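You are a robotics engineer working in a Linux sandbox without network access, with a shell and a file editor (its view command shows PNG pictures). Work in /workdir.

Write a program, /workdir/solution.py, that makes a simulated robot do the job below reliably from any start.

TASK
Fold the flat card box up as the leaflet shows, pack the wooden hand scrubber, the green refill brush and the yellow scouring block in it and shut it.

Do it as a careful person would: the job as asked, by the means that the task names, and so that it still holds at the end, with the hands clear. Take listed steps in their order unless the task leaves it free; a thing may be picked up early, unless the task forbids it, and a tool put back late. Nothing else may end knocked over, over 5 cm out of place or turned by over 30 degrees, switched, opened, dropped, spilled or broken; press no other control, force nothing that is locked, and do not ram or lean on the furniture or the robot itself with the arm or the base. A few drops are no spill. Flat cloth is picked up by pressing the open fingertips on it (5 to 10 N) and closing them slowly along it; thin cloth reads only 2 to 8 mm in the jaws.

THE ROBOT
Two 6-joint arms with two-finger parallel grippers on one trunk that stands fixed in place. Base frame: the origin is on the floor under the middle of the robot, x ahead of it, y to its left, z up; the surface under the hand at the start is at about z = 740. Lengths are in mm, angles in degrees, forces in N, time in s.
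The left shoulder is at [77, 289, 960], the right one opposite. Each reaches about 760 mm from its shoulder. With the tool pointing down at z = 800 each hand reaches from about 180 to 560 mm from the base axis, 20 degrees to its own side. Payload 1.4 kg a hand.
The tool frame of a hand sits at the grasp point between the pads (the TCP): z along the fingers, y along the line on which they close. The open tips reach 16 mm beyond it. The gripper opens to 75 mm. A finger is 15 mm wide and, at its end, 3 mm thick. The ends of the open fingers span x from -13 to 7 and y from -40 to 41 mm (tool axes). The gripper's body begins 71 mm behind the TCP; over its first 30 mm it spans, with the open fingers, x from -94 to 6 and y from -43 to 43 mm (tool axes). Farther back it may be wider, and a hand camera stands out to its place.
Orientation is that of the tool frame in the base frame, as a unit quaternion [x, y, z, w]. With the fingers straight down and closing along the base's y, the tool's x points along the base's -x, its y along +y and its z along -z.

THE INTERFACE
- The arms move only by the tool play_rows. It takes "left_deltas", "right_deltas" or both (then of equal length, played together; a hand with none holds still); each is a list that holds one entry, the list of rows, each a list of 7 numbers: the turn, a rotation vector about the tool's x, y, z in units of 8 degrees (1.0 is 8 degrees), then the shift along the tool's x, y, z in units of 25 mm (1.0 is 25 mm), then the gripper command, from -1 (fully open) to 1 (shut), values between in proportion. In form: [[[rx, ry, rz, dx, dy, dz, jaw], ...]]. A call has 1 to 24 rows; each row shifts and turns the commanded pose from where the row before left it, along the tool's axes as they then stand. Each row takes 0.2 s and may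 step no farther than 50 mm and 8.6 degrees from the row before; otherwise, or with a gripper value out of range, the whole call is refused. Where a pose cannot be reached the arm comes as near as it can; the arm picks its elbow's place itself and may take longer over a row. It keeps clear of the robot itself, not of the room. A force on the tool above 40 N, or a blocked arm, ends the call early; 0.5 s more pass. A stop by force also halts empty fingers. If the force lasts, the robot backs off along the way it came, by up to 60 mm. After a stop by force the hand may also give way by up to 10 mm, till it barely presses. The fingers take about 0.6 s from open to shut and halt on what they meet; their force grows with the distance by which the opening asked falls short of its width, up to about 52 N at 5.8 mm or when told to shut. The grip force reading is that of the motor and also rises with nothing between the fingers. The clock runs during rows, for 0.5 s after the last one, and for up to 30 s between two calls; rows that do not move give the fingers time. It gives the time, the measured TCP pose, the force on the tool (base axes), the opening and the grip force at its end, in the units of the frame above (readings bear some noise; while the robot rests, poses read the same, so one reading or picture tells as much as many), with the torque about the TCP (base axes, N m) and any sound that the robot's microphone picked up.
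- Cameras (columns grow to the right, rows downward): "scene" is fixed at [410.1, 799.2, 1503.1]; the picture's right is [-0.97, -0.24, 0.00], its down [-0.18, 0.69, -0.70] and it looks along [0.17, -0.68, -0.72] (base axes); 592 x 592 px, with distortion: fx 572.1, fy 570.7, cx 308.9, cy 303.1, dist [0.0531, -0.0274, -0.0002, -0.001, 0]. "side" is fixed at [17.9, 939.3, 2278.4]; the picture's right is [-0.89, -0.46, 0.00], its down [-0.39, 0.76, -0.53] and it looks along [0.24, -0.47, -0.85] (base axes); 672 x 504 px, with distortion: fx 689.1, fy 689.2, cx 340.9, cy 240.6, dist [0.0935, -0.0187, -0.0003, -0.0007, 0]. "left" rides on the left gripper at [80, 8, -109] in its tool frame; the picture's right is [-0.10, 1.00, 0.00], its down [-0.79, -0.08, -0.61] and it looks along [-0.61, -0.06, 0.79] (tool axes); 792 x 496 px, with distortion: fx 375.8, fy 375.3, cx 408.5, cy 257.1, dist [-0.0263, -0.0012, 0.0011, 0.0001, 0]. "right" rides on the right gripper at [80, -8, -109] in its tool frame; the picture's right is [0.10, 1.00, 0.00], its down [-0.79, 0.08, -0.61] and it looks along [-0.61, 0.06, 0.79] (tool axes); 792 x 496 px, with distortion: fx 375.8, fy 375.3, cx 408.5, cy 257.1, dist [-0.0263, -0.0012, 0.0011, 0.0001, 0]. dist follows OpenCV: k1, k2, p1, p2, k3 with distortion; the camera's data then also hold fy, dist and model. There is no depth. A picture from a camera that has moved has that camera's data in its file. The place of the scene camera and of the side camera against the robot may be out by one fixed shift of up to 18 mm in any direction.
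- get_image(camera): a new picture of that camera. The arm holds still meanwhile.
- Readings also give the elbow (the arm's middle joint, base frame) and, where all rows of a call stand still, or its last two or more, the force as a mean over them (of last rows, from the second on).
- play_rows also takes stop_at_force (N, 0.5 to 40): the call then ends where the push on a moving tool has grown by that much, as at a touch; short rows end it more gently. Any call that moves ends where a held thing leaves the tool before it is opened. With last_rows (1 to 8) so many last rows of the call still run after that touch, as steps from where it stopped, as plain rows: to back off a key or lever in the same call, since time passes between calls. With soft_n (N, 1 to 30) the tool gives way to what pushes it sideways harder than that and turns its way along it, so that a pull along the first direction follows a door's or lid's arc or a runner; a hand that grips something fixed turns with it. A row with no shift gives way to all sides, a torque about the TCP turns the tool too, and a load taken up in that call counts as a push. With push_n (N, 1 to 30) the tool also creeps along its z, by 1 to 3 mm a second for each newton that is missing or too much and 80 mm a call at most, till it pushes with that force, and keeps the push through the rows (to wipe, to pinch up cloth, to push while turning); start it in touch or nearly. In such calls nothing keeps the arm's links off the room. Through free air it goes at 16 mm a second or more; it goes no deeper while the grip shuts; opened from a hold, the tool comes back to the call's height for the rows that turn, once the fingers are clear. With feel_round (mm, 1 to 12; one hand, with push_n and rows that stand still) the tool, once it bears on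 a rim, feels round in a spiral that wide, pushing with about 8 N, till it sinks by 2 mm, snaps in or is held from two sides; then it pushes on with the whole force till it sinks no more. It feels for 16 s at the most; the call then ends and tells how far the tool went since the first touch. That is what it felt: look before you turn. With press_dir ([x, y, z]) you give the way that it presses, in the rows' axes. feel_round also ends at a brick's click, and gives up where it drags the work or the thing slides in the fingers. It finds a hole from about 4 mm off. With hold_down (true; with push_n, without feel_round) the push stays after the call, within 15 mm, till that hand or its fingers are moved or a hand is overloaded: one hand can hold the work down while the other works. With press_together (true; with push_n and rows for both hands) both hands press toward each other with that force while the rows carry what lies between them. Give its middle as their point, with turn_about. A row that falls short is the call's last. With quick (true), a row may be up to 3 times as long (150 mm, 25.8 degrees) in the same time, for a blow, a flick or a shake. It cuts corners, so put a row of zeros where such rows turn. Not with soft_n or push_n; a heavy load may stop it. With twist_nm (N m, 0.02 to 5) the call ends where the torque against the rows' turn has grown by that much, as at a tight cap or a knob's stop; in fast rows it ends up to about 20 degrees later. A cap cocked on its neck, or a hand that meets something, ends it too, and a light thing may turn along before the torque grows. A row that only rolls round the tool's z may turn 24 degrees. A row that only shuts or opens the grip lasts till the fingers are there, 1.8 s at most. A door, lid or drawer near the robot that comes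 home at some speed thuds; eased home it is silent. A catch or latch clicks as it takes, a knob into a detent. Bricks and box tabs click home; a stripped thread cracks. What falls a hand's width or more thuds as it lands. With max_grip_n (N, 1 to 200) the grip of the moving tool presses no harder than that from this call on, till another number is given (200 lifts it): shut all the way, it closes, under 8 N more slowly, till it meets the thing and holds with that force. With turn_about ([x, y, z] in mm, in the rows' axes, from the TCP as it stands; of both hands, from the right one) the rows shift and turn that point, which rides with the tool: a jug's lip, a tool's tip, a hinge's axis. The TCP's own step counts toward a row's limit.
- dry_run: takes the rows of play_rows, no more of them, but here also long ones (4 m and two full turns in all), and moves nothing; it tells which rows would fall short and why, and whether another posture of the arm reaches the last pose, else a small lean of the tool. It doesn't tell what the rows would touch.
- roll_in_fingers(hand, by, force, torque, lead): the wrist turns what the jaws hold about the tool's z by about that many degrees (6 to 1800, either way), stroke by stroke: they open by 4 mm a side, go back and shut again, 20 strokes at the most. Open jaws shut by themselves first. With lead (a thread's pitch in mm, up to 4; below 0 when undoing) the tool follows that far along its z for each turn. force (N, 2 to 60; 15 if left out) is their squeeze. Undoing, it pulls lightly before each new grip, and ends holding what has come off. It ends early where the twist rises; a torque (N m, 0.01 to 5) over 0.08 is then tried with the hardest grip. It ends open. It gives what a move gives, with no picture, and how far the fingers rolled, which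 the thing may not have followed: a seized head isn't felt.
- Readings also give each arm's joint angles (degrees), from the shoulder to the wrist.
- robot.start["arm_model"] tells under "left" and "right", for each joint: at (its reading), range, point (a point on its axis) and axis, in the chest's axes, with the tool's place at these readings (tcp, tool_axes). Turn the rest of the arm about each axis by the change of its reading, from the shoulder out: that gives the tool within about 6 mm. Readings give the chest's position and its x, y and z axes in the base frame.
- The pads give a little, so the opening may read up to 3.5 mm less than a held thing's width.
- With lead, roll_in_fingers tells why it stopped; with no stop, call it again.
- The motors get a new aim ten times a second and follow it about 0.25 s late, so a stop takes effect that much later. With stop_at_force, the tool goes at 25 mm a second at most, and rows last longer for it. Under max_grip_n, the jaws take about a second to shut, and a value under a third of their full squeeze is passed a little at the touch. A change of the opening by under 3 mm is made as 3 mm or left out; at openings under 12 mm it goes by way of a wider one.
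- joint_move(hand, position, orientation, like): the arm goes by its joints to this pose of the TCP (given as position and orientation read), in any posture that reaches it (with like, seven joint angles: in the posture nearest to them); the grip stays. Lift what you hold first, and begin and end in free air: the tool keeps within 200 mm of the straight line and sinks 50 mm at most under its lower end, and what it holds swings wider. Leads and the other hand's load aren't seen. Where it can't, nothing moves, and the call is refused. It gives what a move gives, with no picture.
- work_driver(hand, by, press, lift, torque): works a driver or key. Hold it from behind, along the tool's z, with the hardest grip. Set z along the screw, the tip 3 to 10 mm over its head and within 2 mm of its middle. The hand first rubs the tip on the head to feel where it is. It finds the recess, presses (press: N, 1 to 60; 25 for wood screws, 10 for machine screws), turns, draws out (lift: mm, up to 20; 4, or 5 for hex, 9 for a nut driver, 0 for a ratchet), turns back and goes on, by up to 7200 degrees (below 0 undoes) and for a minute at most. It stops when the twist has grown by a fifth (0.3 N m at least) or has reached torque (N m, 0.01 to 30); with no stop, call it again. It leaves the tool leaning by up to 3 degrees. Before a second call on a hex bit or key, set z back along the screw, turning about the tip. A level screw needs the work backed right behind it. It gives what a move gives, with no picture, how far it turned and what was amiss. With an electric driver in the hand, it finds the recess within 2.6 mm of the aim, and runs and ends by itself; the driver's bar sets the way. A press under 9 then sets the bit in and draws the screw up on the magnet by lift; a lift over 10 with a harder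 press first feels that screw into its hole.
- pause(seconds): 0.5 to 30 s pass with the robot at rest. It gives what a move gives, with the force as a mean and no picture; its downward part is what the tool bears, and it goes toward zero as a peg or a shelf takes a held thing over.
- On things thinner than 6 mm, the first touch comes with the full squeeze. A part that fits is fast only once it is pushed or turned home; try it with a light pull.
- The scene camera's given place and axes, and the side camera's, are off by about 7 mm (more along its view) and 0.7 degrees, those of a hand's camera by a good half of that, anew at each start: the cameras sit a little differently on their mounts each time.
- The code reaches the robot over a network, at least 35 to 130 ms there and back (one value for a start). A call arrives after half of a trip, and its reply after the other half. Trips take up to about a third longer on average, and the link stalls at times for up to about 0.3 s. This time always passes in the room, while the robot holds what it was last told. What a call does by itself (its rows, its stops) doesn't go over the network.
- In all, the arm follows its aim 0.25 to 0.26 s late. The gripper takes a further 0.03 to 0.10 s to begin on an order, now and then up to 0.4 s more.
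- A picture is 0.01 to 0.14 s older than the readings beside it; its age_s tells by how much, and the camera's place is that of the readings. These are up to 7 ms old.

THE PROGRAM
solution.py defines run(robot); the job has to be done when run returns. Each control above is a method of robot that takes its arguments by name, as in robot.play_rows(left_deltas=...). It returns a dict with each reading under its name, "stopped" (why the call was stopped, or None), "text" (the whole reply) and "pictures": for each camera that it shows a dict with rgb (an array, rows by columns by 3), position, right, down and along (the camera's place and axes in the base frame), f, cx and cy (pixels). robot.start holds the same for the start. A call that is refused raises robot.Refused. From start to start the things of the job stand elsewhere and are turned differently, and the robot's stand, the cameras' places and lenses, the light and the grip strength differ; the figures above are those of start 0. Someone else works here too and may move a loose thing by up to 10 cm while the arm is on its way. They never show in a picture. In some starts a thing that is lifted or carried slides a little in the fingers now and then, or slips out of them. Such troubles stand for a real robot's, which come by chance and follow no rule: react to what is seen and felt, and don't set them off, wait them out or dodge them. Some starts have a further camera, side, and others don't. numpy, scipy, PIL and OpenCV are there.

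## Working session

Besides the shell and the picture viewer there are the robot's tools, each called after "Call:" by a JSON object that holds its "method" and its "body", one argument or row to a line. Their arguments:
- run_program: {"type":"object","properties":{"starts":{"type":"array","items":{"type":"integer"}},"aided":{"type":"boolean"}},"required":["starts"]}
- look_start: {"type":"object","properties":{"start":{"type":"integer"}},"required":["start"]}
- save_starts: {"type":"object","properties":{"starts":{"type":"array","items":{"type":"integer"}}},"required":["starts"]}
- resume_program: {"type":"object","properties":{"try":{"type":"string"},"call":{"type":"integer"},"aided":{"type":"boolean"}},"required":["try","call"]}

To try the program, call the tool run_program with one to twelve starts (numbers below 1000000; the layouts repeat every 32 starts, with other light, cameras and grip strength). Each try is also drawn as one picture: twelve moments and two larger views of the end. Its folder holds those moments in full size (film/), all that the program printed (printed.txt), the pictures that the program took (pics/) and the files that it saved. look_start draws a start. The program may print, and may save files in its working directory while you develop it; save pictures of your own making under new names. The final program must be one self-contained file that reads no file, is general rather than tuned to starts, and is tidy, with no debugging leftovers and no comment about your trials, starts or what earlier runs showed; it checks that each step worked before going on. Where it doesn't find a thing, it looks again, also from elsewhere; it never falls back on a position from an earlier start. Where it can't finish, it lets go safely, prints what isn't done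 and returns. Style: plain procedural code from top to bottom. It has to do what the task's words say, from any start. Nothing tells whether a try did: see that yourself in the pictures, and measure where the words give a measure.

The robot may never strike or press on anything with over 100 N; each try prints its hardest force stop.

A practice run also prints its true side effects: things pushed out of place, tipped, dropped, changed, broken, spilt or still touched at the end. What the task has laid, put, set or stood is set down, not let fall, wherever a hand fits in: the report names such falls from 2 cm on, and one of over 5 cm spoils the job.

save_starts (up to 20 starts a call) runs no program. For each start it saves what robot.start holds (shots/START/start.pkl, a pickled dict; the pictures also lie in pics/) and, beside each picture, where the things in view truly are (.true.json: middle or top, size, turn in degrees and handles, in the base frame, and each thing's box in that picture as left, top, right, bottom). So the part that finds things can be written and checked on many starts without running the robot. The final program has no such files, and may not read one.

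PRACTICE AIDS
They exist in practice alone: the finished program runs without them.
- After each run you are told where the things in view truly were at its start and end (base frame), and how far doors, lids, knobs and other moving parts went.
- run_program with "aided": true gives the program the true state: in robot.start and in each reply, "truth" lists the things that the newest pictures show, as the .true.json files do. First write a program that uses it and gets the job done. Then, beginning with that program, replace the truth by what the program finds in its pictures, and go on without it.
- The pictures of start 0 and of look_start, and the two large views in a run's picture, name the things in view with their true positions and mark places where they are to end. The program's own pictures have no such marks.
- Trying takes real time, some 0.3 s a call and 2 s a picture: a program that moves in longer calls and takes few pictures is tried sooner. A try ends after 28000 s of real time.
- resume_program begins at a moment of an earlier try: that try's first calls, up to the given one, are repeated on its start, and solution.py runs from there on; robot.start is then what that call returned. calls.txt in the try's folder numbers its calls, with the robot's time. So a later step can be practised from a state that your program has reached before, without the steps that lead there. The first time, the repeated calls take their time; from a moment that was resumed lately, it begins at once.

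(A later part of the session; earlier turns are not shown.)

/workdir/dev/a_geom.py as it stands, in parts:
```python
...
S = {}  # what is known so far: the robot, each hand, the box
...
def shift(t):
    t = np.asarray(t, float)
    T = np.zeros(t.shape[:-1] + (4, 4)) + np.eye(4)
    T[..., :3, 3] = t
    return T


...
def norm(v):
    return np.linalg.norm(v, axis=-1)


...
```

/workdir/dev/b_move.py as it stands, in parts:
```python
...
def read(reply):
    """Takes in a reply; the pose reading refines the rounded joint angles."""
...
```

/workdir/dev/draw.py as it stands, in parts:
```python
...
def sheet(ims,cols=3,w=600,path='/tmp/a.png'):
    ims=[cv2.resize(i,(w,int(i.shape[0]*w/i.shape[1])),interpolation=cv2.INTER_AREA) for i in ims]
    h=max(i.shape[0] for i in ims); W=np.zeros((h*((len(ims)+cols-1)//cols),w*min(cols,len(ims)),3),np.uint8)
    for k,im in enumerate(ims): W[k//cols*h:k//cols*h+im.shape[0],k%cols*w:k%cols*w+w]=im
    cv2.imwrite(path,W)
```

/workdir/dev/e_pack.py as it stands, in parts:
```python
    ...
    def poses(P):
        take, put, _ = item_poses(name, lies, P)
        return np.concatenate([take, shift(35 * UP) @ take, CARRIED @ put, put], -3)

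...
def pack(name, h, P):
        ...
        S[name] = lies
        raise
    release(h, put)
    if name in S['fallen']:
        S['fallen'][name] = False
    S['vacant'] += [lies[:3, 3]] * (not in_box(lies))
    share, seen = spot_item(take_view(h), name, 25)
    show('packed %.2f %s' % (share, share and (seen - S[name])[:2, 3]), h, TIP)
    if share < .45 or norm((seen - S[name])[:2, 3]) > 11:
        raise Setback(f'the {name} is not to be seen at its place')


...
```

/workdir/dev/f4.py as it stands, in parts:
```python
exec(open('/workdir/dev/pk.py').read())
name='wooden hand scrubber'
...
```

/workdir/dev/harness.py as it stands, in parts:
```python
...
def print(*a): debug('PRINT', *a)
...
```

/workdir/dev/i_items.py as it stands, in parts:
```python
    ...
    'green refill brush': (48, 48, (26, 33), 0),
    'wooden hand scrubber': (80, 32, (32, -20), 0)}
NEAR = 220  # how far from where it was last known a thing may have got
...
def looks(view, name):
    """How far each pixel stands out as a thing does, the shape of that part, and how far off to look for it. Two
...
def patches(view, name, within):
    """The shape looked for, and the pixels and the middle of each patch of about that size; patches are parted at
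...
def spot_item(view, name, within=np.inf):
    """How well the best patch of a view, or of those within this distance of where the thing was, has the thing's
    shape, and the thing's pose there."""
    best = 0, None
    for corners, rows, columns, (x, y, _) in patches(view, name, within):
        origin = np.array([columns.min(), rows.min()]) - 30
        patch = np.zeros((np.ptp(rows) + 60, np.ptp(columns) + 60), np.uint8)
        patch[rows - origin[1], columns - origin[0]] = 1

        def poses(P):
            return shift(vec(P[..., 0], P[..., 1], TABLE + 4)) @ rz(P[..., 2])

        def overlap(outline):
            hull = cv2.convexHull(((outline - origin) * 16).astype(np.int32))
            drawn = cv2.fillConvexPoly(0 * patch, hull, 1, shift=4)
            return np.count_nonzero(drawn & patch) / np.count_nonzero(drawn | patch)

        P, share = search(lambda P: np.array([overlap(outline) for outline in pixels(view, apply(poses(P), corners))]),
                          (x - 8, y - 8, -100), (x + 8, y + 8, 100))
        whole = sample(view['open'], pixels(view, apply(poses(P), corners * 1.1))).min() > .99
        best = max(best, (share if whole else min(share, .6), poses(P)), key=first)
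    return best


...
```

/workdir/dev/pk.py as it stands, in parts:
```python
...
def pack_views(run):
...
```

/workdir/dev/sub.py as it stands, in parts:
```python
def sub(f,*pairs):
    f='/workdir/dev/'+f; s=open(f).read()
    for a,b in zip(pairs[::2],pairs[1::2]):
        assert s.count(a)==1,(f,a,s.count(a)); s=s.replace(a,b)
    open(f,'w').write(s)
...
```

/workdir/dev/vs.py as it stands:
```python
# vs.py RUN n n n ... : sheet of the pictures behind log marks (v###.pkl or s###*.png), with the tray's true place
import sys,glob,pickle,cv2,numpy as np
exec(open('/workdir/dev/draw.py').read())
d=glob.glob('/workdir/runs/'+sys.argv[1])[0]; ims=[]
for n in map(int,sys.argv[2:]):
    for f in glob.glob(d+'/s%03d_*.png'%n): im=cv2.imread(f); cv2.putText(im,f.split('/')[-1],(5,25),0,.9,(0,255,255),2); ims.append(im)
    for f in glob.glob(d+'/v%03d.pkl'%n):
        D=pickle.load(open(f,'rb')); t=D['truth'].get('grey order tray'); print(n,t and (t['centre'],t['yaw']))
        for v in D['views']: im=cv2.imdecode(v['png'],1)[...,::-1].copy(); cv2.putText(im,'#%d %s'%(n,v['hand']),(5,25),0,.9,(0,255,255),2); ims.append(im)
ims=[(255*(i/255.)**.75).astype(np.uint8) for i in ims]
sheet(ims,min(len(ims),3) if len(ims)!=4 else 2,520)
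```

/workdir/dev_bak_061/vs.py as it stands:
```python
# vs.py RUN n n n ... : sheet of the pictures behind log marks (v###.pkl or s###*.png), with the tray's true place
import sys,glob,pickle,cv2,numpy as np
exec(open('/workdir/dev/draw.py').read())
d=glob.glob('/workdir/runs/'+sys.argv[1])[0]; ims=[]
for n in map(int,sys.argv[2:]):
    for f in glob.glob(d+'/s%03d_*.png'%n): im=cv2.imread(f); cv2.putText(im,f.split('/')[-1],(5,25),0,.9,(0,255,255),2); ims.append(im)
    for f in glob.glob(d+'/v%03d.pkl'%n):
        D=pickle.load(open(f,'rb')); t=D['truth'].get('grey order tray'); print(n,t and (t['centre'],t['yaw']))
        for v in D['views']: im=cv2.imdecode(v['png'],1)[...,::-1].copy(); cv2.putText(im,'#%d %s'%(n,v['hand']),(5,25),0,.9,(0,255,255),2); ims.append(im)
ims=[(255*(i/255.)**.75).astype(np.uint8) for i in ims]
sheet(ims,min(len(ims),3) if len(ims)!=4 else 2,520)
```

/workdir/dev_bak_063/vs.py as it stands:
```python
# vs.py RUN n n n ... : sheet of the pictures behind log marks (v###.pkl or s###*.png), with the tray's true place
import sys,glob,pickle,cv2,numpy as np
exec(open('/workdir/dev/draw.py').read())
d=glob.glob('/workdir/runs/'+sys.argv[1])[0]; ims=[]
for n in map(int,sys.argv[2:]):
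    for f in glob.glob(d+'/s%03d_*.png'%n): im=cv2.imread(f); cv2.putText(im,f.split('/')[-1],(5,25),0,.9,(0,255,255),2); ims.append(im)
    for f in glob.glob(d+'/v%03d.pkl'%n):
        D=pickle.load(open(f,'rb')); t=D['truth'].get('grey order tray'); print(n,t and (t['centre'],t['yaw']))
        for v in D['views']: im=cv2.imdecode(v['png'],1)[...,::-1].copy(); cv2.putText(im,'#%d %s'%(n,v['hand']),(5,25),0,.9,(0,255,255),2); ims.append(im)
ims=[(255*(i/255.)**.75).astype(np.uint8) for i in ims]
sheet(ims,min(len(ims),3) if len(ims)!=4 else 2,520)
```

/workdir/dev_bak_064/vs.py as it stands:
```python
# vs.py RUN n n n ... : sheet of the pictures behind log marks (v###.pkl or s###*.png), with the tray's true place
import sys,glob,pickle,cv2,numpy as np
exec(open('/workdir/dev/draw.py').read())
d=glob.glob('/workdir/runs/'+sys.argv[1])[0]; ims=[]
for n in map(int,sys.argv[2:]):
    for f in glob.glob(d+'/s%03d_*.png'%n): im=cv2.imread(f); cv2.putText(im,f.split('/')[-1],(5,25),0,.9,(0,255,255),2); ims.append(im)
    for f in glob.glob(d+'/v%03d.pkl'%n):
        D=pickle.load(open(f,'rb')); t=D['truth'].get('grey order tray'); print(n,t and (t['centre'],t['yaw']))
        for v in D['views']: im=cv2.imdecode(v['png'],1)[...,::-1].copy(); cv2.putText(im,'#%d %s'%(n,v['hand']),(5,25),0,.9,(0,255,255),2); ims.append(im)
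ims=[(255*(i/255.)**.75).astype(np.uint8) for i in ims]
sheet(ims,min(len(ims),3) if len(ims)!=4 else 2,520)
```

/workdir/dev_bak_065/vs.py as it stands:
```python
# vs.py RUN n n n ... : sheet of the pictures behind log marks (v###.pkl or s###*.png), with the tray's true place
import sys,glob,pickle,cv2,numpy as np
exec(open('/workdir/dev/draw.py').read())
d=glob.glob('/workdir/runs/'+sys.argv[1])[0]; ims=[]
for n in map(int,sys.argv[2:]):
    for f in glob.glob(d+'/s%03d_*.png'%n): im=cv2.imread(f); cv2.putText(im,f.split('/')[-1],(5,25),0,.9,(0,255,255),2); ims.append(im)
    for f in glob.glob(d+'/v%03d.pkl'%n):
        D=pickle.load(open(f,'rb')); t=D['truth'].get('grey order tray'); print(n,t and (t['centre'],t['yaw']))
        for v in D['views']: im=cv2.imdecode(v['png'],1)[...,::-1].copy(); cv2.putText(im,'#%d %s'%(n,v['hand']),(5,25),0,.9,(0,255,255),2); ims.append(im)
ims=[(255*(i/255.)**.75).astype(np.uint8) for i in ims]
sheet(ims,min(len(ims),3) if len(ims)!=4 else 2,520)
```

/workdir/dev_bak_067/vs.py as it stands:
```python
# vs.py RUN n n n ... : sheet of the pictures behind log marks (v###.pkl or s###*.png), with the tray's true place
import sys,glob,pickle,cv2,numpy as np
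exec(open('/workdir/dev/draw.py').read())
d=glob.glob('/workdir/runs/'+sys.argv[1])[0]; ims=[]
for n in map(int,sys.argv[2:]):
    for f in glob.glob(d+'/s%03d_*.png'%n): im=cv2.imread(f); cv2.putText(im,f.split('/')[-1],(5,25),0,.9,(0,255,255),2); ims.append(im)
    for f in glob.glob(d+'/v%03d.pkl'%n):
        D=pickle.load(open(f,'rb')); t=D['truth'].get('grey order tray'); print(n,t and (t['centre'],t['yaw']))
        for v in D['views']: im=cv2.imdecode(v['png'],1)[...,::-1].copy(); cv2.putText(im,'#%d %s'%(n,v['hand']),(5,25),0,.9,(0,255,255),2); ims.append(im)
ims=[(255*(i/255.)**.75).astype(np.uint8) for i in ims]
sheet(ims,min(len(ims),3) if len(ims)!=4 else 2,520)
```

View /tmp/a.png

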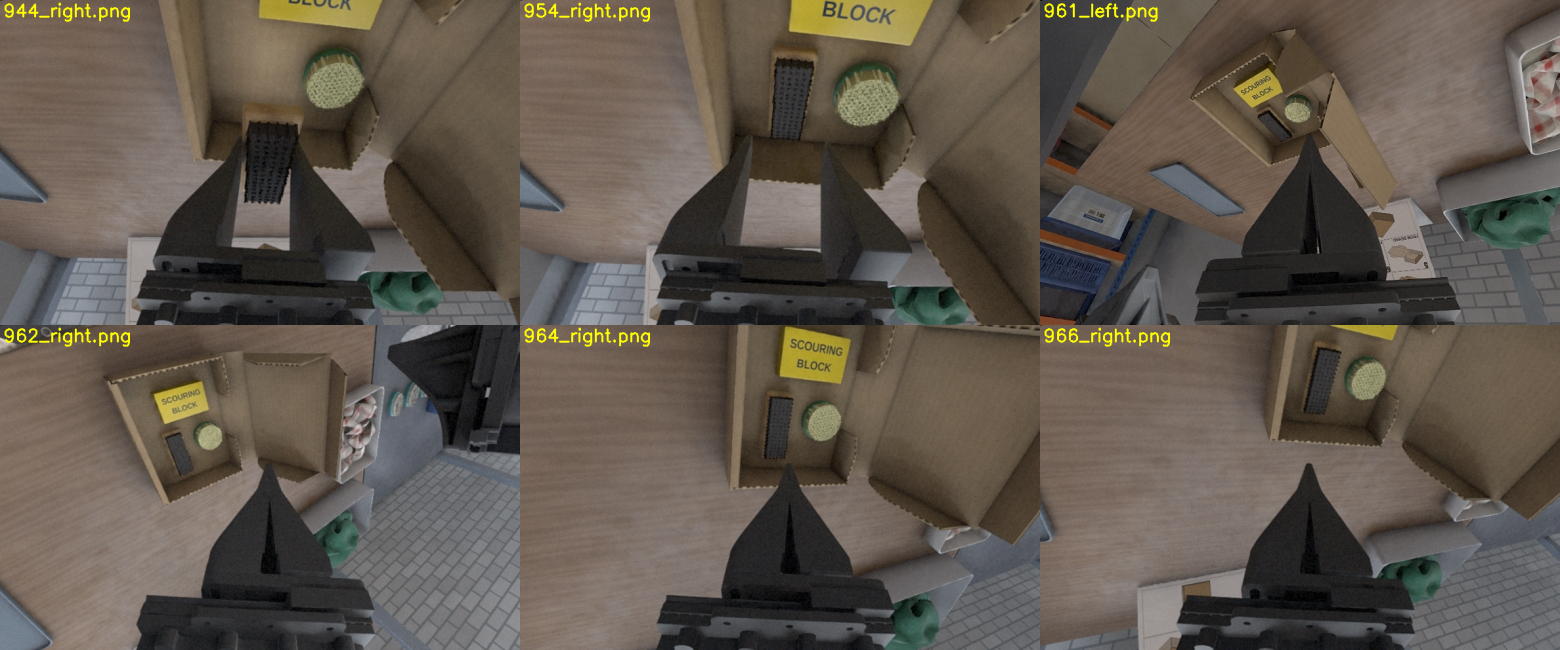

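```bash
cd /workdir/dev; cat pk.py; cat ds.py; sed -n '/^def make_view/,/^def take_view/p' g_see.py; cat ../runs/067_start134/pics/964_right.json | head -c 1200
```

```text
# pk.py : the packing pictures of earlier tries as views
exec(open('/workdir/dev/off.py').read())
import glob,re,json,os
from vlib import truth
def pack_views(run):
    d='/workdir/runs/'+run; S.update(pickle.load(open(d+'/ck_8.pkl','rb')))
    S.setdefault('fallen',{}); L=open(d+'/log.txt').read(); t8=float(re.search(r'CHECKPOINT 8 (\S+)',L).group(1)); m=re.search(r'CHECKPOINT 9 (\S+)',L); t9=float(m.group(1)) if m else 1e9
    calls=[l.split() for l in open(d+'/calls.txt') if 'get_image' in l]
    F=sorted((f for f in glob.glob(d+'/pics/*.png') if not os.path.basename(f).startswith('000')),key=lambda f:int(os.path.basename(f).split('_')[0]))
    F=[f for f,l in zip(F[::-1],calls[::-1]) if t8<float(l[1])<t9][::-1]
    for f in F:
        h=f.split('_')[-1][:-4]
        if h not in HANDS: continue
        pic=json.load(open(f[:-3]+'json')); pic['rgb']=cv2.imread(f)[...,::-1].copy()
        nominal=NOM[h]
        T=camera_pose(pic)@inv(nominal); S[h]['q']=ik(h,T); S[h]['load']=np.zeros(6); S[OTHER[h]]['q']=PARKED
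        tip=apply(true_pose(h),TIP)
        S['reply']={k+'_finger_gap':75 if tip[2]<830 else 0 for k in HANDS}
        yield os.path.basename(f),dict(make_view(pic,true_pose(h)@S[h]['mount']),hand=h,tip=tip)
def START(d): return None
st=pickle.load(open('/workdir/shots/0/start.pkl','rb')); S['reply']=st
NOM={h:inv(read_pose(h))@camera_pose(st['pictures'][h]) for h in HANDS}
def item_overlay(v,name,pose,txt=''):
    im=(255*(v['rgb'][...,::-1]/255.)**.75).astype(np.uint8); im[v['open']<.5]//=2; im=np.ascontiguousarray(im)
    if pose is not None:
        hull=cv2.convexHull((pixels(v,apply(pose,prism(*ITEMS[name][:2],0,20)))*8).astype(np.int32)); cv2.polylines(im,[hull],True,(0,0,255),1,cv2.LINE_AA,3)
    cv2.putText(im,txt,(5,25),0,.8,(0,255,255),2); return im
exec(open('/workdir/dev/off.py').read())
import glob
SHORT = {'left side':'LS','right side':'RS','left front ear':'LF','right front ear':'RF','left back ear':'LB','right back ear':'RB','front wall':'FW','wall top':'WT','inner wall':'IW','back wall':'BW','lid':'LID','lid flap':'FL','left lid wing':'LW','right lid wing':'RW'}
def load(f):
    d=pickle.load(open(f,'rb')); S.update(d['S']); S['clutter']=[]
    S['reply']={h+'_finger_gap':S[h]['gap'] for h in HANDS}
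    V=[]
    for v in d['views']:
        v=dict(v,rgb=cv2.imdecode(v['png'],1)); V.append(make_view(v,v['pose']))
    now={n:d['truth']['flat card box '+n]['now'] for n in SHORT if 'flat card box '+n in d['truth']}
    return V,now,d
def make_view(picture, pose):
    """Adds the brightness, two colour measures that shade leaves alone, and where no arm is in the way."""
    red, green, blue = np.moveaxis(np.log(cv2.GaussianBlur(picture['rgb'].astype(np.float32), (0, 0), .9) + 8), -1, 0)
    view = dict(picture, pose=pose, light=green.copy(), warm=red - green, tone=green - .45 * red - .55 * blue)
    view['open'] = np.pad(np.ones(np.array(red.shape) - 6, np.float32), 3)
    for h in HANDS:
        middles, radii = arm_balls(h, S[h]['q'], opening(h))
        for X, at, r in zip(apply(inv(pose), middles), pixels(view, middles), radii):
            if X[2] > r + 30 and norm(X[:2]) < 1.6 * X[2]:
                cv2.circle(view['open'], at.astype(int).tolist(), int(view['f'] * (r + 6) / X[2]) + 2, 0, -1)
    return view


def take_picture(camera):
    reply = S['robot'].get_image(camera=camera)
    listen(reply)
    return reply['pictures'][camera]


def take_view(h):
{"position": [334.6, 15.0, 1029.9], "right": [0.0343, 0.9452, 0.3245], "down": [0.855, -0.1959, 0.4803], "along": [0.5175, 0.261, -0.8149], "f": 375.8, "cx": 408.5, "cy": 257.1, "fy": 375.3, "dist": [-0.0263, -0.0012, 0.0011, 0.0001, 0], "model": "radial", "age_s": 0.038}
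```

```bash
cd /workdir/dev; cat > z1.py <<'E'
exec(open('/workdir/dev/pk.py').read())
name='wooden hand scrubber'
ims=[]
for f,v in pack_views('067_start134'):
    n=int(f.split('_')[0])
    if n in (964,966):
        S[name]=shift([417,86,744])
        print(f,spot_item(v,name)[0], [(len(r),m.round()) for c,r,cc,m in patches(v,name,np.inf)])
        for c,_,reach in looks(v,name):
            ims.append(cv2.applyColorMap(np.uint8(np.clip(c/2,0,1)*255),cv2.COLORMAP_JET))
    if n>966: break
sheet(ims,3,520)
E
python3 z1.py
```

```text
964_right.png 0.6282850176104037 [(4187, array([359.,  29., 740.])), (2629, array([333., 195., 740.])), (2609, array([310., 380., 740.])), (3493, array([730., 330., 740.])), (2385, array([338.,  32., 740.])), (2586, array([334., 195., 740.])), (3308, array([422.,  89., 740.])), (2890, array([469.,  60., 740.])), (2236, array([730., 330., 740.])), (1942, array([333., 195., 740.])), (3700, array([476., 165., 740.])), (3267, array([467.,  66., 740.])), (2135, array([736., 329., 740.])), (1214, array([331., 193., 740.])), (2829, array([480., 167., 740.])), (1952, array([472.,  64., 740.])), (2137, array([562., 346., 740.])), (1299, array([741., 327., 740.])), (2704, array([423.,  90., 740.])), (2697, array([423.,  90., 740.])), (2552, array([423.,  89., 740.])), (1589, array([418.,  89., 740.]))]
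966_right.png 0.8721374045801527 [(2879, array([392.,  23., 740.])), (2456, array([393.,  90., 740.])), (2467, array([388.,  23., 740.])), (508, array([731., 332., 740.])), (815, array([741., 272., 740.])), (3134, array([481., 167., 740.])), (2638, array([483.,  74., 740.])), (2440, array([739., 308., 740.])), (2033, array([487., 169., 740.])), (1220, array([482.,  59., 740.])), (1953, array([559., 340., 740.])), (1478, array([745., 306., 740.])), (2786, array([422.,  89., 740.])), (2773, array([422.,  89., 740.])), (2282, array([425.,  88., 740.]))]
```

View /tmp/a.png

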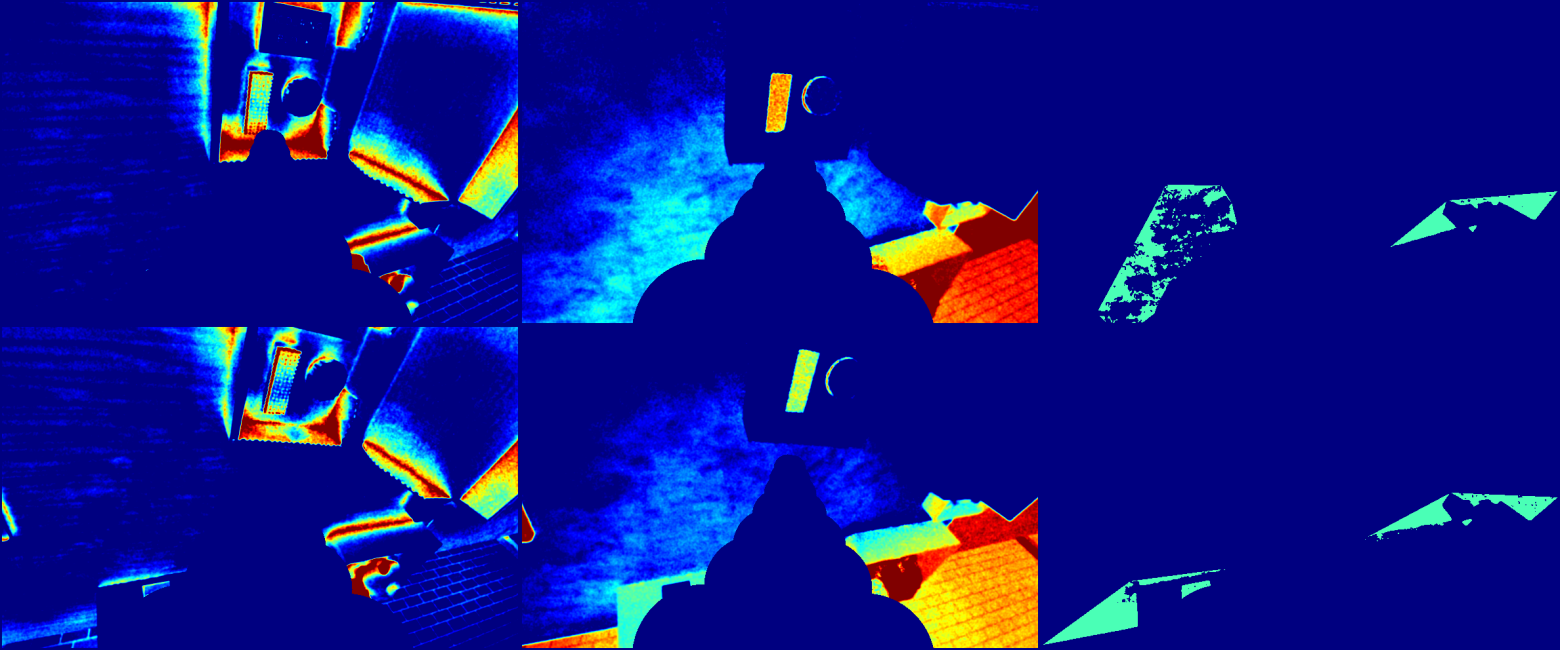

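```bash
cd /workdir/dev; cat > ed.py <<'E'
from sub import *
sub('i_items.py',"""        best = max(best, (share if whole else min(share, .6), poses(P)), key=first)""",
"""        strayed = max(norm(P[:2] - S[name][:2, 3]) - 120, 0) if name in S else 0
        best = max(best, ((share if whole else min(share, .6)) - strayed / 1500, poses(P)), key=first)""")
sub('i_items.py',"""    shape, and the thing's pose there.\"\"\"""","""    shape, and the thing's pose there. A patch far from where the thing was counts for less.\"\"\"""")
sub('i_items.py',"(80, 32, (32, -20), 0)","(80, 32, (29, -20), 0)")
sub('e_pack.py',"norm((seen - S[name])[:2, 3]) > 11","norm((seen - S[name])[:2, 3]) > 15")
E
cat sub.py; python3 ed.py; awk '/CHECKPOINT 3/{p=1} p' ../runs/067_start131/log.txt | cut -c1-230 | head -120
```

```text
def sub(f,*pairs):
    f='/workdir/dev/'+f; s=open(f).read()
    for a,b in zip(pairs[::2],pairs[1::2]):
        assert s.count(a)==1,(f,a,s.count(a)); s=s.replace(a,b)
    open(f,'w').write(s)
def cut(f,a,b,new):
    f='/workdir/dev/'+f; s=open(f).read(); i=s.index(a); j=s.index(b,i) if b else len(s)
    open(f,'w').write(s[:i]+new+s[j:])
CHECKPOINT 3 688.9 real 961 cpu 60 ['233008', '212340']
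  in place front wall -7.24
  place [380 200   0] -2.09
  place [380 200 -16] -2.58
  place [340 200   0] -2.54
  place [420 200   0] -1.2
  place [400 220  16] -1.22
  place [420 200 -16] -2.35
  place [340 220 -16] -1.81
  place [440 200  16] -1.25
  place [400 240 -24] -1.3
  place [440 240  -8] -1.37
  route [402.4 117.6 -96.1] [420 200   0] [  7.8  41.6 -12.9] [40. 35. 31. 30. 20. 27. 20. 20. 20. 30. 30. 15.]
  carry left right side [30.   0.3  0.1 -0.4] 4 -0.0
  #27 glance left 69/79 at 405 119 -96 err [-0.2  4.5  0. ]
 [0N 2.1] [1N 2.1] [0N 2.1] [0N 2.1] [0N 2.1] [0N 2.1] [0N 2.1] [1N 2.1]    led tip [96.1  1.1 30.9] F [-4. -0. -1.]
  #28 look 0.87 at 420 199 0 err [-2.3  5.4  0.4] LS=85 RS=89 LF=85 RF=88 LB=86 RB=93(90)
== front wall 0 right [11.4  7.  -0.6 12.8] 4 -1.35
  #29 glance left 70/92 at 418 198 -0 err [-3.9  4.1  0.3]
  ODD None stopped in row 4 (left hand): the force on the tool passed its limit at 40 N (the readings are from after the stop); the commanded pose is now the measured one []
      ['work', 'fold_front', 'hold', 'go', 'follow'] (array([  3.9,  33.7, 115.3,  26.6,  87.3,  60. ]), [0.2, -0.2, -0.2]) (array([ 48.3,  35.4,  69. ,  52.2,  79.9, -19. ]), [-0.9, -1.3, -0.2])
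PRINT the left arm was held up
  #30 look 0.87 at 422 198 -0 err [-0.6  4.3  0.3] LS=85 RS=89 LF=84 RF=87 LB=87(84) RB=92
  in place front wall -1.34
  place [380 200   0] -2.09
  place [380 200 -16] -2.63
  place [340 200   0] -2.54
  place [420 200   0] -1.2
  place [400 220  16] -1.21
  place [420 200 -16] -2.34
  place [340 220 -16] -1.78
  place [440 200  16] -1.25
  place [400 240 -24] -1.3
  place [440 240  -8] -1.36
  route [421.7 198.1  -0.1] [420 200   0] [  0.3   3.1 -13. ] [20. 24. 25. 30. 30. 30. 30. 30. 25. 24. 20. 15.]
  carry left left side [30.   0.1 -0.1  0.5] 2 -0.0
  #31 glance left 74/94 at 419 198 -0 err [-2.9  4.2  0.4]
 [0N 2.1] [0N 2.1]    led tip [-99.1   0.5  31.5] F [ 4. -2.  0.]
  #32 look 0.87 at 422 200 0 err [-2.4  3.7  0.4] LS=85 RS=90 LF=84 RF=88 LB=88(84) RB=92(90)
== front wall 0 right [11.8  5.4 -0.5  4.7] 4 -1.19
  #33 glance left 74/92 at 421 200 0 err [-3.5  4.   0.2]
  ODD None stopped in row 4 (left hand): the force on the tool passed its limit at 40 N (the readings are from after the stop); the commanded pose is now the measured one []
      ['work', 'fold_front', 'hold', 'go', 'follow'] (array([  2. ,  34.9, 113.4,  27.2,  85.9,  49.8]), [0.9, -0.4, 0.5]) (array([ 51.2,  41.6,  54. ,  63.5,  84.5, -17.9]), [-1.2, -2.1, -0.1])
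PRINT the left arm was held up
  #34 look 0.85 at 422 202 0 err [-1.8  4.7  0.6] LS=85 RS=90 LF=84 RF=87 LB=89(84) RB=93(90)
  in place front wall -1.2
  place [380 200   0] -2.1
  place [380 200 -16] -2.58
  place [340 200   0] -2.54
  place [420 200   0] -1.21
  place [400 220  16] -1.22
  place [420 200 -16] -2.34
  place [340 220 -16] -1.78
  place [440 200  16] -1.27
  place [400 240 -24] -1.33
  place [440 240  -8] -1.38
== front wall 0 right [11.6  6.1 -0.1  4.3] 4 -1.2
  #35 glance left 66/91 at 420 201 -0 err [-3.5  4.1  0.1]
    holds tip [-3.1 54.2  2.4] F [-1.  6. 25.]
  #36 glance right 65/67 at 420 201 1 err [-3.4  5.   0.8]
    table tip [   4.6 -193.5    0.2] F [ 1. -0.  9.]
    bears tip [   1.7 -190.1   -0.7] F [ -8. -22.   2.]
    pried tip [   2.4 -181.8   69.3] F [6. 5. 0.]
 [1N 0.0]    k1 2N gap 0 tip [   3.3 -169.8   29.8] F [-1. -1. -4.]
 [2N 0.0]    k2 2N gap 0 tip [   4.2 -146.5   24.9] F [-0. -4.  2.]
 [3N 0.0]    k3 2N gap 0 tip [   5.2 -113.9   61.7] F [-1. -2. -2.]
 [1N 35.6]    k4 2N gap 36 tip [  6.4 -67.6  77.7] F [-6. -3.  3.]
  #37 look 0.88 at 420 198 1 err [-3.2  4.3  0.8] LS=82 RS=91(88) LF=81(84) RF=89 LB=90(84) RB=92 FW=41 WT=29(16) IW=2(14)
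  in place front wall -3.74
  place [380 120  -8] -0.24
  route [420.3 198.4   0.6] [380 120  -8] [ 0.8 -0.   0.3] [40. 44. 54. 57. 52. 43. 38. 34. 27. 22. 18. 13.]
  carry left left side [30.  -0.2 -0.1 -0.8] 2 -0.0
  #38 glance left 54/66 at 422 198 0 err [-1.8  3.7  0.4]
 [0N 2.1] [1N 2.1]    led tip [-101.4   -0.7   31.1] F [ 2. -1. -0.]
  #39 look 0.82 at 381 121 -8 err [-1.7  3.5  0.7] LS=81 RS=91(88) LF=81(84) RF=90 LB=90(84) RB=93(90) FW=41 WT=30(16) IW=2(14)
== front wall 0 right [ 8.  -0.  -0.3 -0.2] 10 -0.25
  #40 glance left 60/80 at 380 123 -8 err [-2.9  4.9  0.6]
    holds tip [-17.6  56.8   5.3] F [-4.  3. 24.]
  #41 glance right 74/87 at 377 121 -8 err [-5.2  3.6 -0.1]
 [1N 35.9]    k4 2N gap 36 tip [ -1.5 -80.8  61.1] F [-3. -5.  3.]
    k5 2N gap 47 tip [ -1.3 -73.1  54.8] F [-4. -7.  4.]
    k6 3N gap 41 tip [ -1.  -65.7  48.9] F [-3. -8.  6.]
    k7 8N gap 33 tip [ -0.6 -61.5  47.7] F [-3. -8. 12.]
  ODD None stopped in row 7 (right hand): the held thing left the tool; the commanded pose is now the measured one []
    k8 10N gap 21 tip [ -0.9 -66.5  40.9] F [ 1. -4. 14.]
  ODD None stopped in row 7 (right hand): the held thing left the tool; the commanded pose is now the measured one []
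    k9 9N gap 16 tip [ -1.6 -69.   26.2] F [-1. -3.  1.]
    k10 5N gap 26 tip [ -1.8 -64.6  22.1] F [-3. -8.  6.]
    down 27 tip [  1.5 -68.9   3.9] F [2. 7. 1.]
    squeezed gap 8.3 tip [  0.7 -73.8   3.9] F [ 3.  5. -0.]
    strip 10 gap 9.0 grip 11 tip [  1.1 -73.9   4.5] F [-1. -0. 14.]
    strip 16 gap 9.2 grip 12 tip [  0.9 -73.6   5.1] F [ 0.  2. 22.]
    strip 22 gap 9.2 grip 12 tip [  1.2 -73.1   6.3] F [-4. -3. 25.]
    squeezed gap 8.5 tip [  1.1 -75.6  15.5] F [-4. -5.  0.]
    strip 10 gap 9.0 grip 17 tip [  1.4 -75.1  17. ] F [ 1.  2. 16.]
    strip 16 gap 9.0 grip 17 tip [  1.7 -74.5  18.1] F [-4. -4. 19.]
    strip 22 gap 9.2 grip 15 tip [  2.1 -74.1   6.5] F [-1.  1. 22.]
    squeezed gap 8.3 tip [ -0.7 -74.7  15.6] F [-2. -2.  1.]
    strip 10 gap 9.2 grip 10 tip [  0.4 -74.8  15.5] F [ 0.  1. 13.]
    strip 16 gap 9.2 grip 10 tip [  0.8 -74.3   8.5] F [-2. -2. 13.]
    strip 22 gap 9.2 grip 5 tip [  1.6 -74.3   7.4] F [-0.  1. 16.]
    squeezed gap 8.5 tip [ -0.6 -74.8  14.1] F [1. 0. 0.]
    strip 10 gap 9.0 grip 14 tip [ -0.2 -74.8  12.1] F [ 1.  0. 12.]
    strip 16 gap 9.0 grip 14 tip [  0.4 -75.2  13.1] F [-2. -1. 17.]
    strip 22 gap 9.2 grip 14 tip [ -0.1 -74.    6.7] F [-2. -1. 22.]
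  #42 look 0.89 at 381 118 -8 err [-0.9  3.3  0.3] LS=83(86) RS=91(88) LF=80(84) RF=89 LB=92(84) RB=93(90) FW=50 WT=45(41) IW=67
== front wall 0 right [ 8.  -0.1 -0.1  0.1] 10 -0.24
  #43 glance left 55/73 at 381 120 -8 err [-1.8  5.4  0.8]
    holds tip [-3.5 59.3  4. ] F [-0.  4. 25.]
  #44 glance right 68/93 at 378 120 -9 err [-4.5  5.4  0.1]
    k7 2N gap 31 tip [ -0.5 -66.8  38.3] F [-2. -5.  4.]
    k8 1N gap 21 tip [ -0.7 -68.8  35.6] F [-2. -7. -2.]
  ODD None stopped in row 2 (right hand): the held thing left the tool; the commanded pose is now the measured one []
    k9 1N gap 17 tip [ -0.9 -70.6  32.8] F [ -4. -10.   3.]
    k10 4N gap 26 tip [ -0.9 -66.1  25.1] F [ -4. -11.   6.]
    down 27 tip [  1.8 -69.9   4.2] F [2. 6. 3.]
    squeezed gap 8.3 tip [  0.9 -75.8   4.1] F [3. 4. 1.]
    strip 10 gap 9.0 grip 11 tip [  1.1 -76.7   3.9] F [ 1.  0. 13.]
    strip 16 gap 9.0 grip 11 tip [  0.7 -75.7   4.9] F [-3. -4. 19.]
    strip 22 gap 9.0 grip 11 tip [  1.1 -75.6   6.2] F [-3. -3. 26.]
```

```bash
cd /workdir/dev; grep -n "^def \|^[A-Z_]* *=" d_fold.py | tr '\n' ';' | cut -c1-2500; echo; sed -n '/^def hold_pose/,/^def plan_side/p' d_fold.py | head -5; sed -n '/^ROLL/,/^def plan_tipping/p' d_fold.py | head -230
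```

```text
8:def plan_stroke(h, poses, gaps, boxes, low, high, cost, skip=(), other=None):;20:def swept_balls(h, poses, gap, force=(0, 0, 0)):;27:def off_table(points):;31:def plan_hold(h, other, boxes, low, high, aim=(0, 0), leeway=(300, 300), height=CARD):;58:def hold(h, spot, against=(0, 0, 0), force=20):;73:def let_go(h):;79:def ease_off(h, poses, gaps=None):;83:def pusher(name, points, tilt, lean, flip, reach):;91:def outward(name):;95:def bear(h, T, finger, out, push):;108:def prying_cost(h, name, P, edge):;115:def more_push():;120:def pry(h, name, P, edge, pushes):;134:FLAPS = {}  # width, middle of the straight edge, room along it, where the other hand may hold;141:def side_poses(name, P, a):;148:def first_angle(name):;153:def plan_side(h, name, goal):;181:def pushed_angle(name, T, gap):;187:def fold_side(name, goal, h, P, spot):;221:def ear_poses(name, P, a):;231:def plan_ear(h, name, goal):;249:def fold_ear(name, goal, h, P, spot):;268:ROLL = np.array([  # angles of the three panels, fingertip from the inner wall's crease, tilt, opening;273:FRONT = ('front wall', 'wall top', 'inner wall');274:SEATED = dict(zip(FRONT, (90, 84, 96)));275:RAISED_STATES = np.array([(wall, top, top / 6) for wall in range(0, 57, 4) for top in range(0, 33, 8)]);276:ROLLED_STATES = np.array([(wall, *top) for wall in range(34, 59, 6) for top in (;281:def roll_state(k):;286:def roll_poses(P, k):;296:def roll_begin():;302:def roll_start(P, begin):;307:def plan_roll(h, name, end):;326:def plan_front(h, name, _):;335:def fold_front(name, _, h, P, spot, end):;373:def unload(h):;377:def strip(h, foot, grip):;398:def seat_tabs(h, foot):;419:def pinch_poses(name, boxes, P):;426:def plan_pinch(h, name, changes, radius=30, room=45, lean=55):;434:def lead(h, name, P, changes):;455:def standing_sides():;459:def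 plan_carry(changes, hands=HANDS):;463:def carry(changes, h, name, P):;468:def plan_upright(h, name, goal):;472:def set_upright(name, goal, *how):;478:def placed(places):;482:def route_to(goal):;500:def best_place(homes, turns, judge, value):;521:def drag(goal):;550:def relocate(homes, judge, value):;574:TIPPING = [{'tip': 92, 'back wall': 92}, {'tip': 38, 'back wall': 38}];575:TIPPED = np.array([(tip * a, a) for tip in (0, 1) for a in ANGLES[:15]])  # the tray or the lid may be the one to lie;576:LID_UNSURE = [(['back wall'], ANGLES[:25]), (['lid'], ANGLES[:25]), (['lid flap'], np.arange(-28, 97, 4))];577:CREASED = {'back wall': 39, 'lid': 30, 'lid flap': 45};578:SPRUNG = {'back wall': 5

ROLL = np.array([  # angles of the three panels, fingertip from the inner wall's crease, tilt, opening
    (0, 0, 0, 42, 44, 0), (10, 13, 13, 38, 44, 0), (8, 29, 29, 16, 44, 0), (45, 23, 22, 12, 42, 0),
    (90, 30, 10, 14, 40, 36), (90, 48, 17, 22, 40, 46), (90, 68, 27, 23, 38, 41), (90, 86, 37, 20, 32, 31),
    (90, 98, 47, 17, 22, 21), (90, 98, 62, 21, 12, 17), (90, 98, 54, 38, 0, 27)], float)
RAISED, ROLLED = 4, 10
FRONT = ('front wall', 'wall top', 'inner wall')
SEATED = dict(zip(FRONT, (90, 84, 96)))
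RAISED_STATES = np.array([(wall, top, top / 6) for wall in range(0, 57, 4) for top in range(0, 33, 8)])
ROLLED_STATES = np.array([(wall, *top) for wall in range(34, 59, 6) for top in (
    (10, 0), (20, 2), (30, 3), (42, 4), (56, 4), (70, 4), (84, 6), (52, 18), (57, 35), (57, 51), (45, 66))]
                         + [(90, 70, 108), (90, 84, 96), (0, 0, 0), (4, 8, 0), (16, 8, 0)])


def roll_state(k):
    *angles, radius, tilt, gap = [np.interp(k, np.arange(len(ROLL)), column) for column in ROLL.T]
    return state(dict(zip(FRONT, angles))), radius, tilt, gap


def roll_poses(P, k):
    """The inner finger pushes the inner wall up and over, while the outer one comes to back the front wall.
    It keeps near the inner wall's crease, or that would take all the bend and leave the tabs too high.
    The parameters: tilt while prying, lean, which finger, place along the crease."""
    box, radius, tilt, gap = roll_state(k)
    points = face('inner wall', box, radius, P[..., 3], 1.5)
    points[..., 2] = np.maximum(points[..., 2], TABLE + 4)
    return pusher('front wall', points, tilt, P[..., 1], P[..., 2], -gap / 2)


def roll_begin():
    """Where in the roll the wall is taken up, as far as it has sprung back."""
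    wall, *top = (S['box'][name] for name in FRONT)
    return 6 if wall > 30 and sum(top) > 75 else 3 if wall > 35 else 0


def roll_start(P, begin):
    out = outward('front wall')
    return shift(40 * out + 7 * UP if begin else 15 * out) @ roll_poses(P, np.full(1, begin))


def plan_roll(h, name, end):
    begin, flat = roll_begin(), state(dict.fromkeys(FRONT, np.zeros(1)))
    k = np.unique(np.clip([0, 2, 3, 5, 7, 10], begin, end))

    def poses(P):
        prying = pusher(name, face(name, flat, 110.7, P[..., 3]), P[..., 0], P[..., 1], P[..., 2], 37.5)
        return np.concatenate([roll_start(P, begin) if begin else prying, roll_poses(P, k)], -3)

    def cost(P):
        prying = prying_cost(h, name, P, face(name, flat, 110.7, P[:, 3]))
        return (((P - [8, 0, 0, 0]) / [30, 40, 99, 60])**2).sum(1) + prying * (not begin)

    P, value = plan_stroke(h, poses, [ROLL[begin, 5] if begin else 75, *ROLL[k, 5]], roll_state(np.r_[begin, k])[0],
                           (6, -12, -1, -18), (16, 12, 1, 18), cost, FRONT)
    work = swept_balls(h, poses(P), 50, -5 * outward(name) - 2 * UP)
    spot, held = plan_hold(OTHER[h], work, roll_state(k[::2])[0], (-70, 0), (70, 55), (0, 15)) if value > POOR else (None, 0)
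    return value + held, h, P, spot, end


def plan_front(h, name, _):
    """Where there is no room to reach the whole roll, the wall is only raised at first: then it needs less."""
    plans = [plan_roll(h, name, ROLLED)]
    if plans[0][0] < GOOD and not roll_begin():
        value, *how = plan_roll(h, name, RAISED)
        plans.append((value + GOOD, *how))
    return max(plans, key=first)


def fold_front(name, _, h, P, spot, end):
    """Raises the front wall, rolls the inner wall over it and seats the tabs. A wall that has sprung back half rolled
    is stood up again by the outer finger."""
    out, begin = outward(name), roll_begin()
    hold(OTHER[h], spot, (1 + more_push()) * out)
    approach(h, roll_start(P, begin)[0], 70, ROLL[begin, 5])
    start, = roll_start(P, begin)
    S['unsure'] = [(FRONT, RAISED_STATES if begin < RAISED else ROLLED_STATES)]
    if face('inner wall', S['box'], 50.7)[2] < TABLE + 9 and not begin:
        a = np.linspace(0, 22, 13)
        pry(h, name, P, face('inner wall', state(dict.fromkeys(FRONT, a)), 50.7, P[3]), np.interp(a, [2, 10], [10.8, 8.8]))
        go(h, stand_off(h, start, 50), gap=0)
    go(h, start, exact=True)
    go(h, roll_poses(P, begin), step=5)
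    force = 2
    for k in range(begin, end):
        steps = k + np.arange(1, 7) / 6
        poses, gaps = roll_poses(P, steps), roll_state(steps)[3]
        if k < RAISED:
            servo(h, poses, gaps, most=9)
        else:
            S['unsure'] = [(FRONT, ROLLED_STATES)]
            # The wall is only just kept upright: pressed inward, it would swing the ears into the inner wall's way.
            inward = -np.outer(np.interp(steps, [4, 6, 8], [3, .5, 3.5]), out)
            force = push(h, poses, np.tile(-UP, (6, 1)), min(force, 5) if k == 9 else force, gaps, 17, beside=inward)
            for _ in range(2):
                if (true_pose(h) - poses[-1])[2, 3] > 4 and force < 17:
                    force = push(h, poses[-1:], -UP[None], force, most=17, beside=inward[-1:])
        show('k%d %.0fN gap %.0f' % (k + 1, force, opening(h)), h, TIP, h if k in ROLL_SHOWS else None)
    if end == ROLLED:
        seat_tabs(h, pusher(name, face(name, state({name: 90}), 11, P[3], -5), 0, P[1], P[2], 0))
    else:
        ease_off(h, roll_poses(P, np.linspace(end, 2.5, 10)), [0])
        back_off(h, 60)
        S['box'].update(zip(FRONT, (48, 10, 5)))
    let_go(OTHER[h])


def unload(h):
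    follow(h, joints(h, true_pose(h)[None]))


def strip(h, foot, grip):
    """Squeezes the two walls together at their foot, then draws the inner one down in a light grip."""
    q = joints(h, foot)
    for gap in (27, 21, 27):
        above = (true_pose(h) - foot)[2, 3]
        if above > 6:
            follow(h, [q] * 3, [gap], load_for(h, q, -min(above / 2, 9) * UP))
            show('down %d' % gap, h)
    unload(h)
    set_gap(h, 0)
    show('squeezed gap %.1f' % opening(h), h, TIP, h)
    if opening(h) < 5:
        raise Setback('the inner wall is not between the fingers')
    set_gap(h, 0, grip)
    q = joints(h, true_pose(h))
    for force in (10, 16, 22):
        if S['clicks'] < 2:
            follow(h, [q] * 3, load=load_for(h, q, -force * UP))
            show('strip %d gap %.1f grip %.0f' % (force, opening(h), S['reply'][h + '_gripper_force']), h, TIP, h)


def seat_tabs(h, foot):
    """Strips the inner wall down till its tabs are heard to click into their slots."""
    for grip in (10, 14, 7, 12):
        try:
            strip(h, foot, grip)
        except Setback as setback:
            print(setback)
        unload(h)
        if S['clicks'] >= 2:
            S['box'].update(SEATED, **dict.fromkeys(SIDES, 90))
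            S.update(seated=True, unsure=[], loose=set())
        if S['seated'] or opening(h) < 5:
            break
        set_gap(h, 16)
        go(h, shift(3 * UP) @ foot, step=5, exact=True)
    set_gap(h, 30)
    back_off(h, 65)


# ---------------------------------------------------------------- moving a panel, or the box, in a pinch

def pinch_poses(name, boxes, P):
    """The fingers on both faces of a panel. The parameters: the tips' distance from its crease, their place along
    the crease, the tool's lean along it, and which way round the hand is."""
    return (plane(name, boxes) @ shift(vec(P[..., 0], P[..., 1], 0)) @ rz(P[..., 2] - 90) @ rx(90)
            @ rz(180 * (P[..., 3] > 0)) @ shift(-TIP))


def plan_pinch(h, name, changes, radius=30, room=45, lean=55):
    boxes = stages(changes, np.r_[0, np.linspace(0, len(changes), 3 * len(changes) + 1)])
    gaps = np.r_[40, np.full(3 * len(changes) + 1, 3)]
    P, value = plan_stroke(h, lambda P: pinch_poses(name, boxes, P), gaps, boxes, (radius, -room, -lean, -1),
                           (radius, room, lean, 1), lambda P: (P[:, 1] / 150)**2 + (P[:, 2] / 120)**2, [name])
    return value, h, name, P


def lead(h, name, P, changes):
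    """Pinches a panel, takes it through these changes of the box and lets it go."""
    away = 55 / cosd(P[2])
    approach(h, pinch_poses(name, S['box'], P), away, 40)
    go(h, pinch_poses(name, S['box'], P), exact=True)
    set_gap(h, 0)
    for change in changes:
        ends = pinch_poses(name, stages([change], [0, 1]), P)
        n = int(max(norm((ends[1] - ends[0])[:3, 3]) / 9, norm(turn_of(inv(ends[0]) @ ends[1])) / 3.5)) + 2
        boxes = stages([change], np.arange(1, n + 1) / n)
        for part in np.array_split(np.arange(n), n // 8 + 1):
            if opening(h) < 1:
                raise Setback(f'the {name} is not between the fingers')
            servo(h, pinch_poses(name, boxes, P)[part], most=6, down=2.5, gain=.6)
            S['box'] = {key: values[part[-1]] for key, values in boxes.items()}
    show('led', h)
    unload(h)
    set_gap(h, 30)
    back_off(h, away)


def standing_sides():
    return [name for name in SIDES if S['box'][name] > 55]


def plan_carry(changes, hands=HANDS):
    return max((plan_pinch(h, name, changes) for h in hands for name in standing_sides()), key=first)


def carry(changes, h, name, P):
    park(OTHER[h])
    lead(h, name, P, changes)


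def plan_upright(h, name, goal):
    return plan_pinch(h, name, [{name: goal}])


def set_upright(name, goal, *how):
    """Folding its ears leaves a side leaning outward."""
    S['unsure'] = [([name], ANGLES[14:25])]
    carry([{name: goal}], *how)


def placed(places):
    return state(dict(zip(PLACE, np.moveaxis(places, -1, 0))))


def route_to(goal):
    """The changes by which the box slides to this place, on a curve that keeps it clear."""
    start = np.array([S['box'][key] for key in PLACE])
    way = np.r_[goal[:2] - start[:2], wrap(goal[2] - start[2])]

    def places(bulge, n):
        t = np.arange(1, n + 1)[:, None] / n
        return start + t * way + sind(180 * t) * bulge[..., None, :]

    def score(bulge):
        room = np.minimum(box_room(placed(places(bulge, 12))), 18)
        return room.min(1) + room.mean(1) - norm(bulge) / 25

    bulge, _ = search(score, (-120, -120, -30), (120, 160, 30))
    debug('  route', start, goal, bulge, box_room(placed(places(bulge, 12))).round())
    return [dict(zip(PLACE, place)) for place in places(bulge, 4 if norm(bulge) > 15 or abs(way[2]) > 40 else 2)]
```

```bash
cd /workdir; awk '/CHECKPOINT 3/{p=1} p' runs/067_start131/log.txt | cut -c1-200 | tail -n +121 | grep -E "look|PRINT|==|holds|k1?[0-9] |down" | head -70; python3 dev/vs.py runs/067_start131 37 39 42 45
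```

```text
  #45 look 0.90 at 381 112 -9 err [-1.3  3.1  0.7] LS=83 RS=91 LF=79(84) RF=89 LB=92(84) RB=93(90) FW=50 WT=46(41) IW=66(69)
== front wall 0 right [ 8.1 -0.1 -0.4 -0.1] 10 -0.25
    holds tip [-5.  57.5  4.7] F [-4.  5. 24.]
    k7 2N gap 31 tip [ -0.1 -65.9  38.1] F [-3. -6.  4.]
    k8 1N gap 21 tip [ -0.1 -69.1  34.9] F [-1. -5.  0.]
    k9 1N gap 16 tip [ -0.3 -71.4  32.9] F [ 5. -1.  1.]
    k10 4N gap 26 tip [ -1.  -66.9  21.4] F [ 1. -3.  6.]
    down 27 tip [  1.4 -70.7   3.8] F [ 1.  4. -0.]
PRINT the right arm was held up
  #48 look 0.90 at 380 103 -9 err [-1.1  2.7  0.6] LS=83(86) RS=91 LF=82(84) RF=89 LB=91(84) RB=92 FW=50 WT=47(41) IW=66(70)
  #50 look 0.84 at 358 125 9 err [-3.   3.7  0.6] LS=82 RS=91(88) LF=81(84) RF=89 LB=89(84) RB=92 FW=51 WT=44(41) IW=68
== front wall 0 right [ 7.8  0.1 -0.2  0.1] 10 -0.26
    holds tip [ 8.5 59.1  4.4] F [-3.  4. 27.]
    k7 5N gap 30 tip [  0.6 -65.4  44.4] F [ 0. -5. 12.]
    k8 13N gap 22 tip [  0.8 -65.6  49.9] F [ 1. -6. 20.]
    k9 17N gap 20 tip [ -0.1 -66.9  51.3] F [ 1. -6. 29.]
    k10 5N gap 26 tip [  0.8 -64.3  20.2] F [ 0. -5.  0.]
    down 27 tip [  1.  -68.8   3.9] F [ 2.  3. -1.]
  #53 look 0.87 at 361 120 8 err [-2.3  3.7  0.6] LS=83 RS=92 LF=84 RF=88 LB=90(84) RB=92(89) FW=50(52) WT=50(32) IW=55(72)
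== front wall 0 right [ 8.1  0.  -0.1 -0.2] 10 -0.29
    holds tip [-7.9 55.6  4.1] F [-2.  5. 26.]
    k7 2N gap 30 tip [  0.8 -66.   39. ] F [ 0. -4.  5.]
    k8 2N gap 21 tip [  0.5 -68.3  35.9] F [-2. -5.  1.]
    k9 2N gap 18 tip [  0.7 -69.7  34.1] F [-4. -8.  4.]
    k10 4N gap 27 tip [  0.4 -65.2  24.9] F [-4. -8.  5.]
    down 27 tip [  1.9 -68.3   4.2] F [4. 5. 2.]
  #56 look 0.89 at 362 113 7 err [-1.4  3.3  0.4] LS=83(86) RS=92(89) LF=82 RF=88 LB=90(84) RB=92(89) FW=51 WT=39(32) IW=67(73)
== front wall 0 right [ 8.  -0.1 -0.3  0.1] 10 -0.26
    holds tip [ 5.6 58.3  4.6] F [-3.  8. 26.]
    k7 2N gap 31 tip [ -0.5 -67.1  38.5] F [-2. -5.  4.]
    k8 1N gap 21 tip [ -1.  -69.   34.1] F [-5. -6.  1.]
    k9 1N gap 15 tip [ -1.2 -71.3  31.9] F [-5. -7.  1.]
    k10 5N gap 25 tip [ -2.  -66.5  19.3] F [-3. -7.  6.]
    down 27 tip [  0.1 -70.1   3.9] F [5. 7. 0.]
  #59 look 0.87 at 365 104 7 err [-2.1  2.2  0.5] LS=83 RS=93 LF=84 RF=88 LB=90(84) RB=92(89) FW=51 WT=39(32) IW=67(73)
== front wall 0 right [ 8.   0.  -0.4  0. ] 10 -0.26
    holds tip [12.  58.9  4.8] F [-4.  5. 27.]
    k7 2N gap 29 tip [ -0.5 -67.1  38.4] F [-4. -6.  3.]
    k8 1N gap 20 tip [ -0.6 -69.1  35.2] F [ 4. -2. -0.]
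    k9 1N gap 17 tip [ -1.  -70.1  33.4] F [-7. -9.  2.]
    k10 5N gap 25 tip [ -1.3 -66.1  23.3] F [-1. -5.  8.]
    down 27 tip [  0.5 -70.1   5.1] F [3. 4. 1.]
  #62 look 0.84 at 366 100 6 err [-2.4  3.8  0.3] LS=85 RS=92(90) LF=87(84) RF=90 LB=90(84) RB=92(89) FW=49(52) WT=41(32) IW=68(73)
PRINT the front wall could not be folded. Not done: rolling the front wall, folding the back wall, folding the wings in, laying the tray down, folding the flap in, packing, shutting the lidTraceback (most recent call last):
  File "/workdir/dev/vs.py", line 4, in <module>
    d=glob.glob('/workdir/runs/'+sys.argv[1])[0]; ims=[]
      ~~~~~~~~~~~~~~~~~~~~~~~~~~~~~~~~~~~~~~~^^^
IndexError: list index out of range
```

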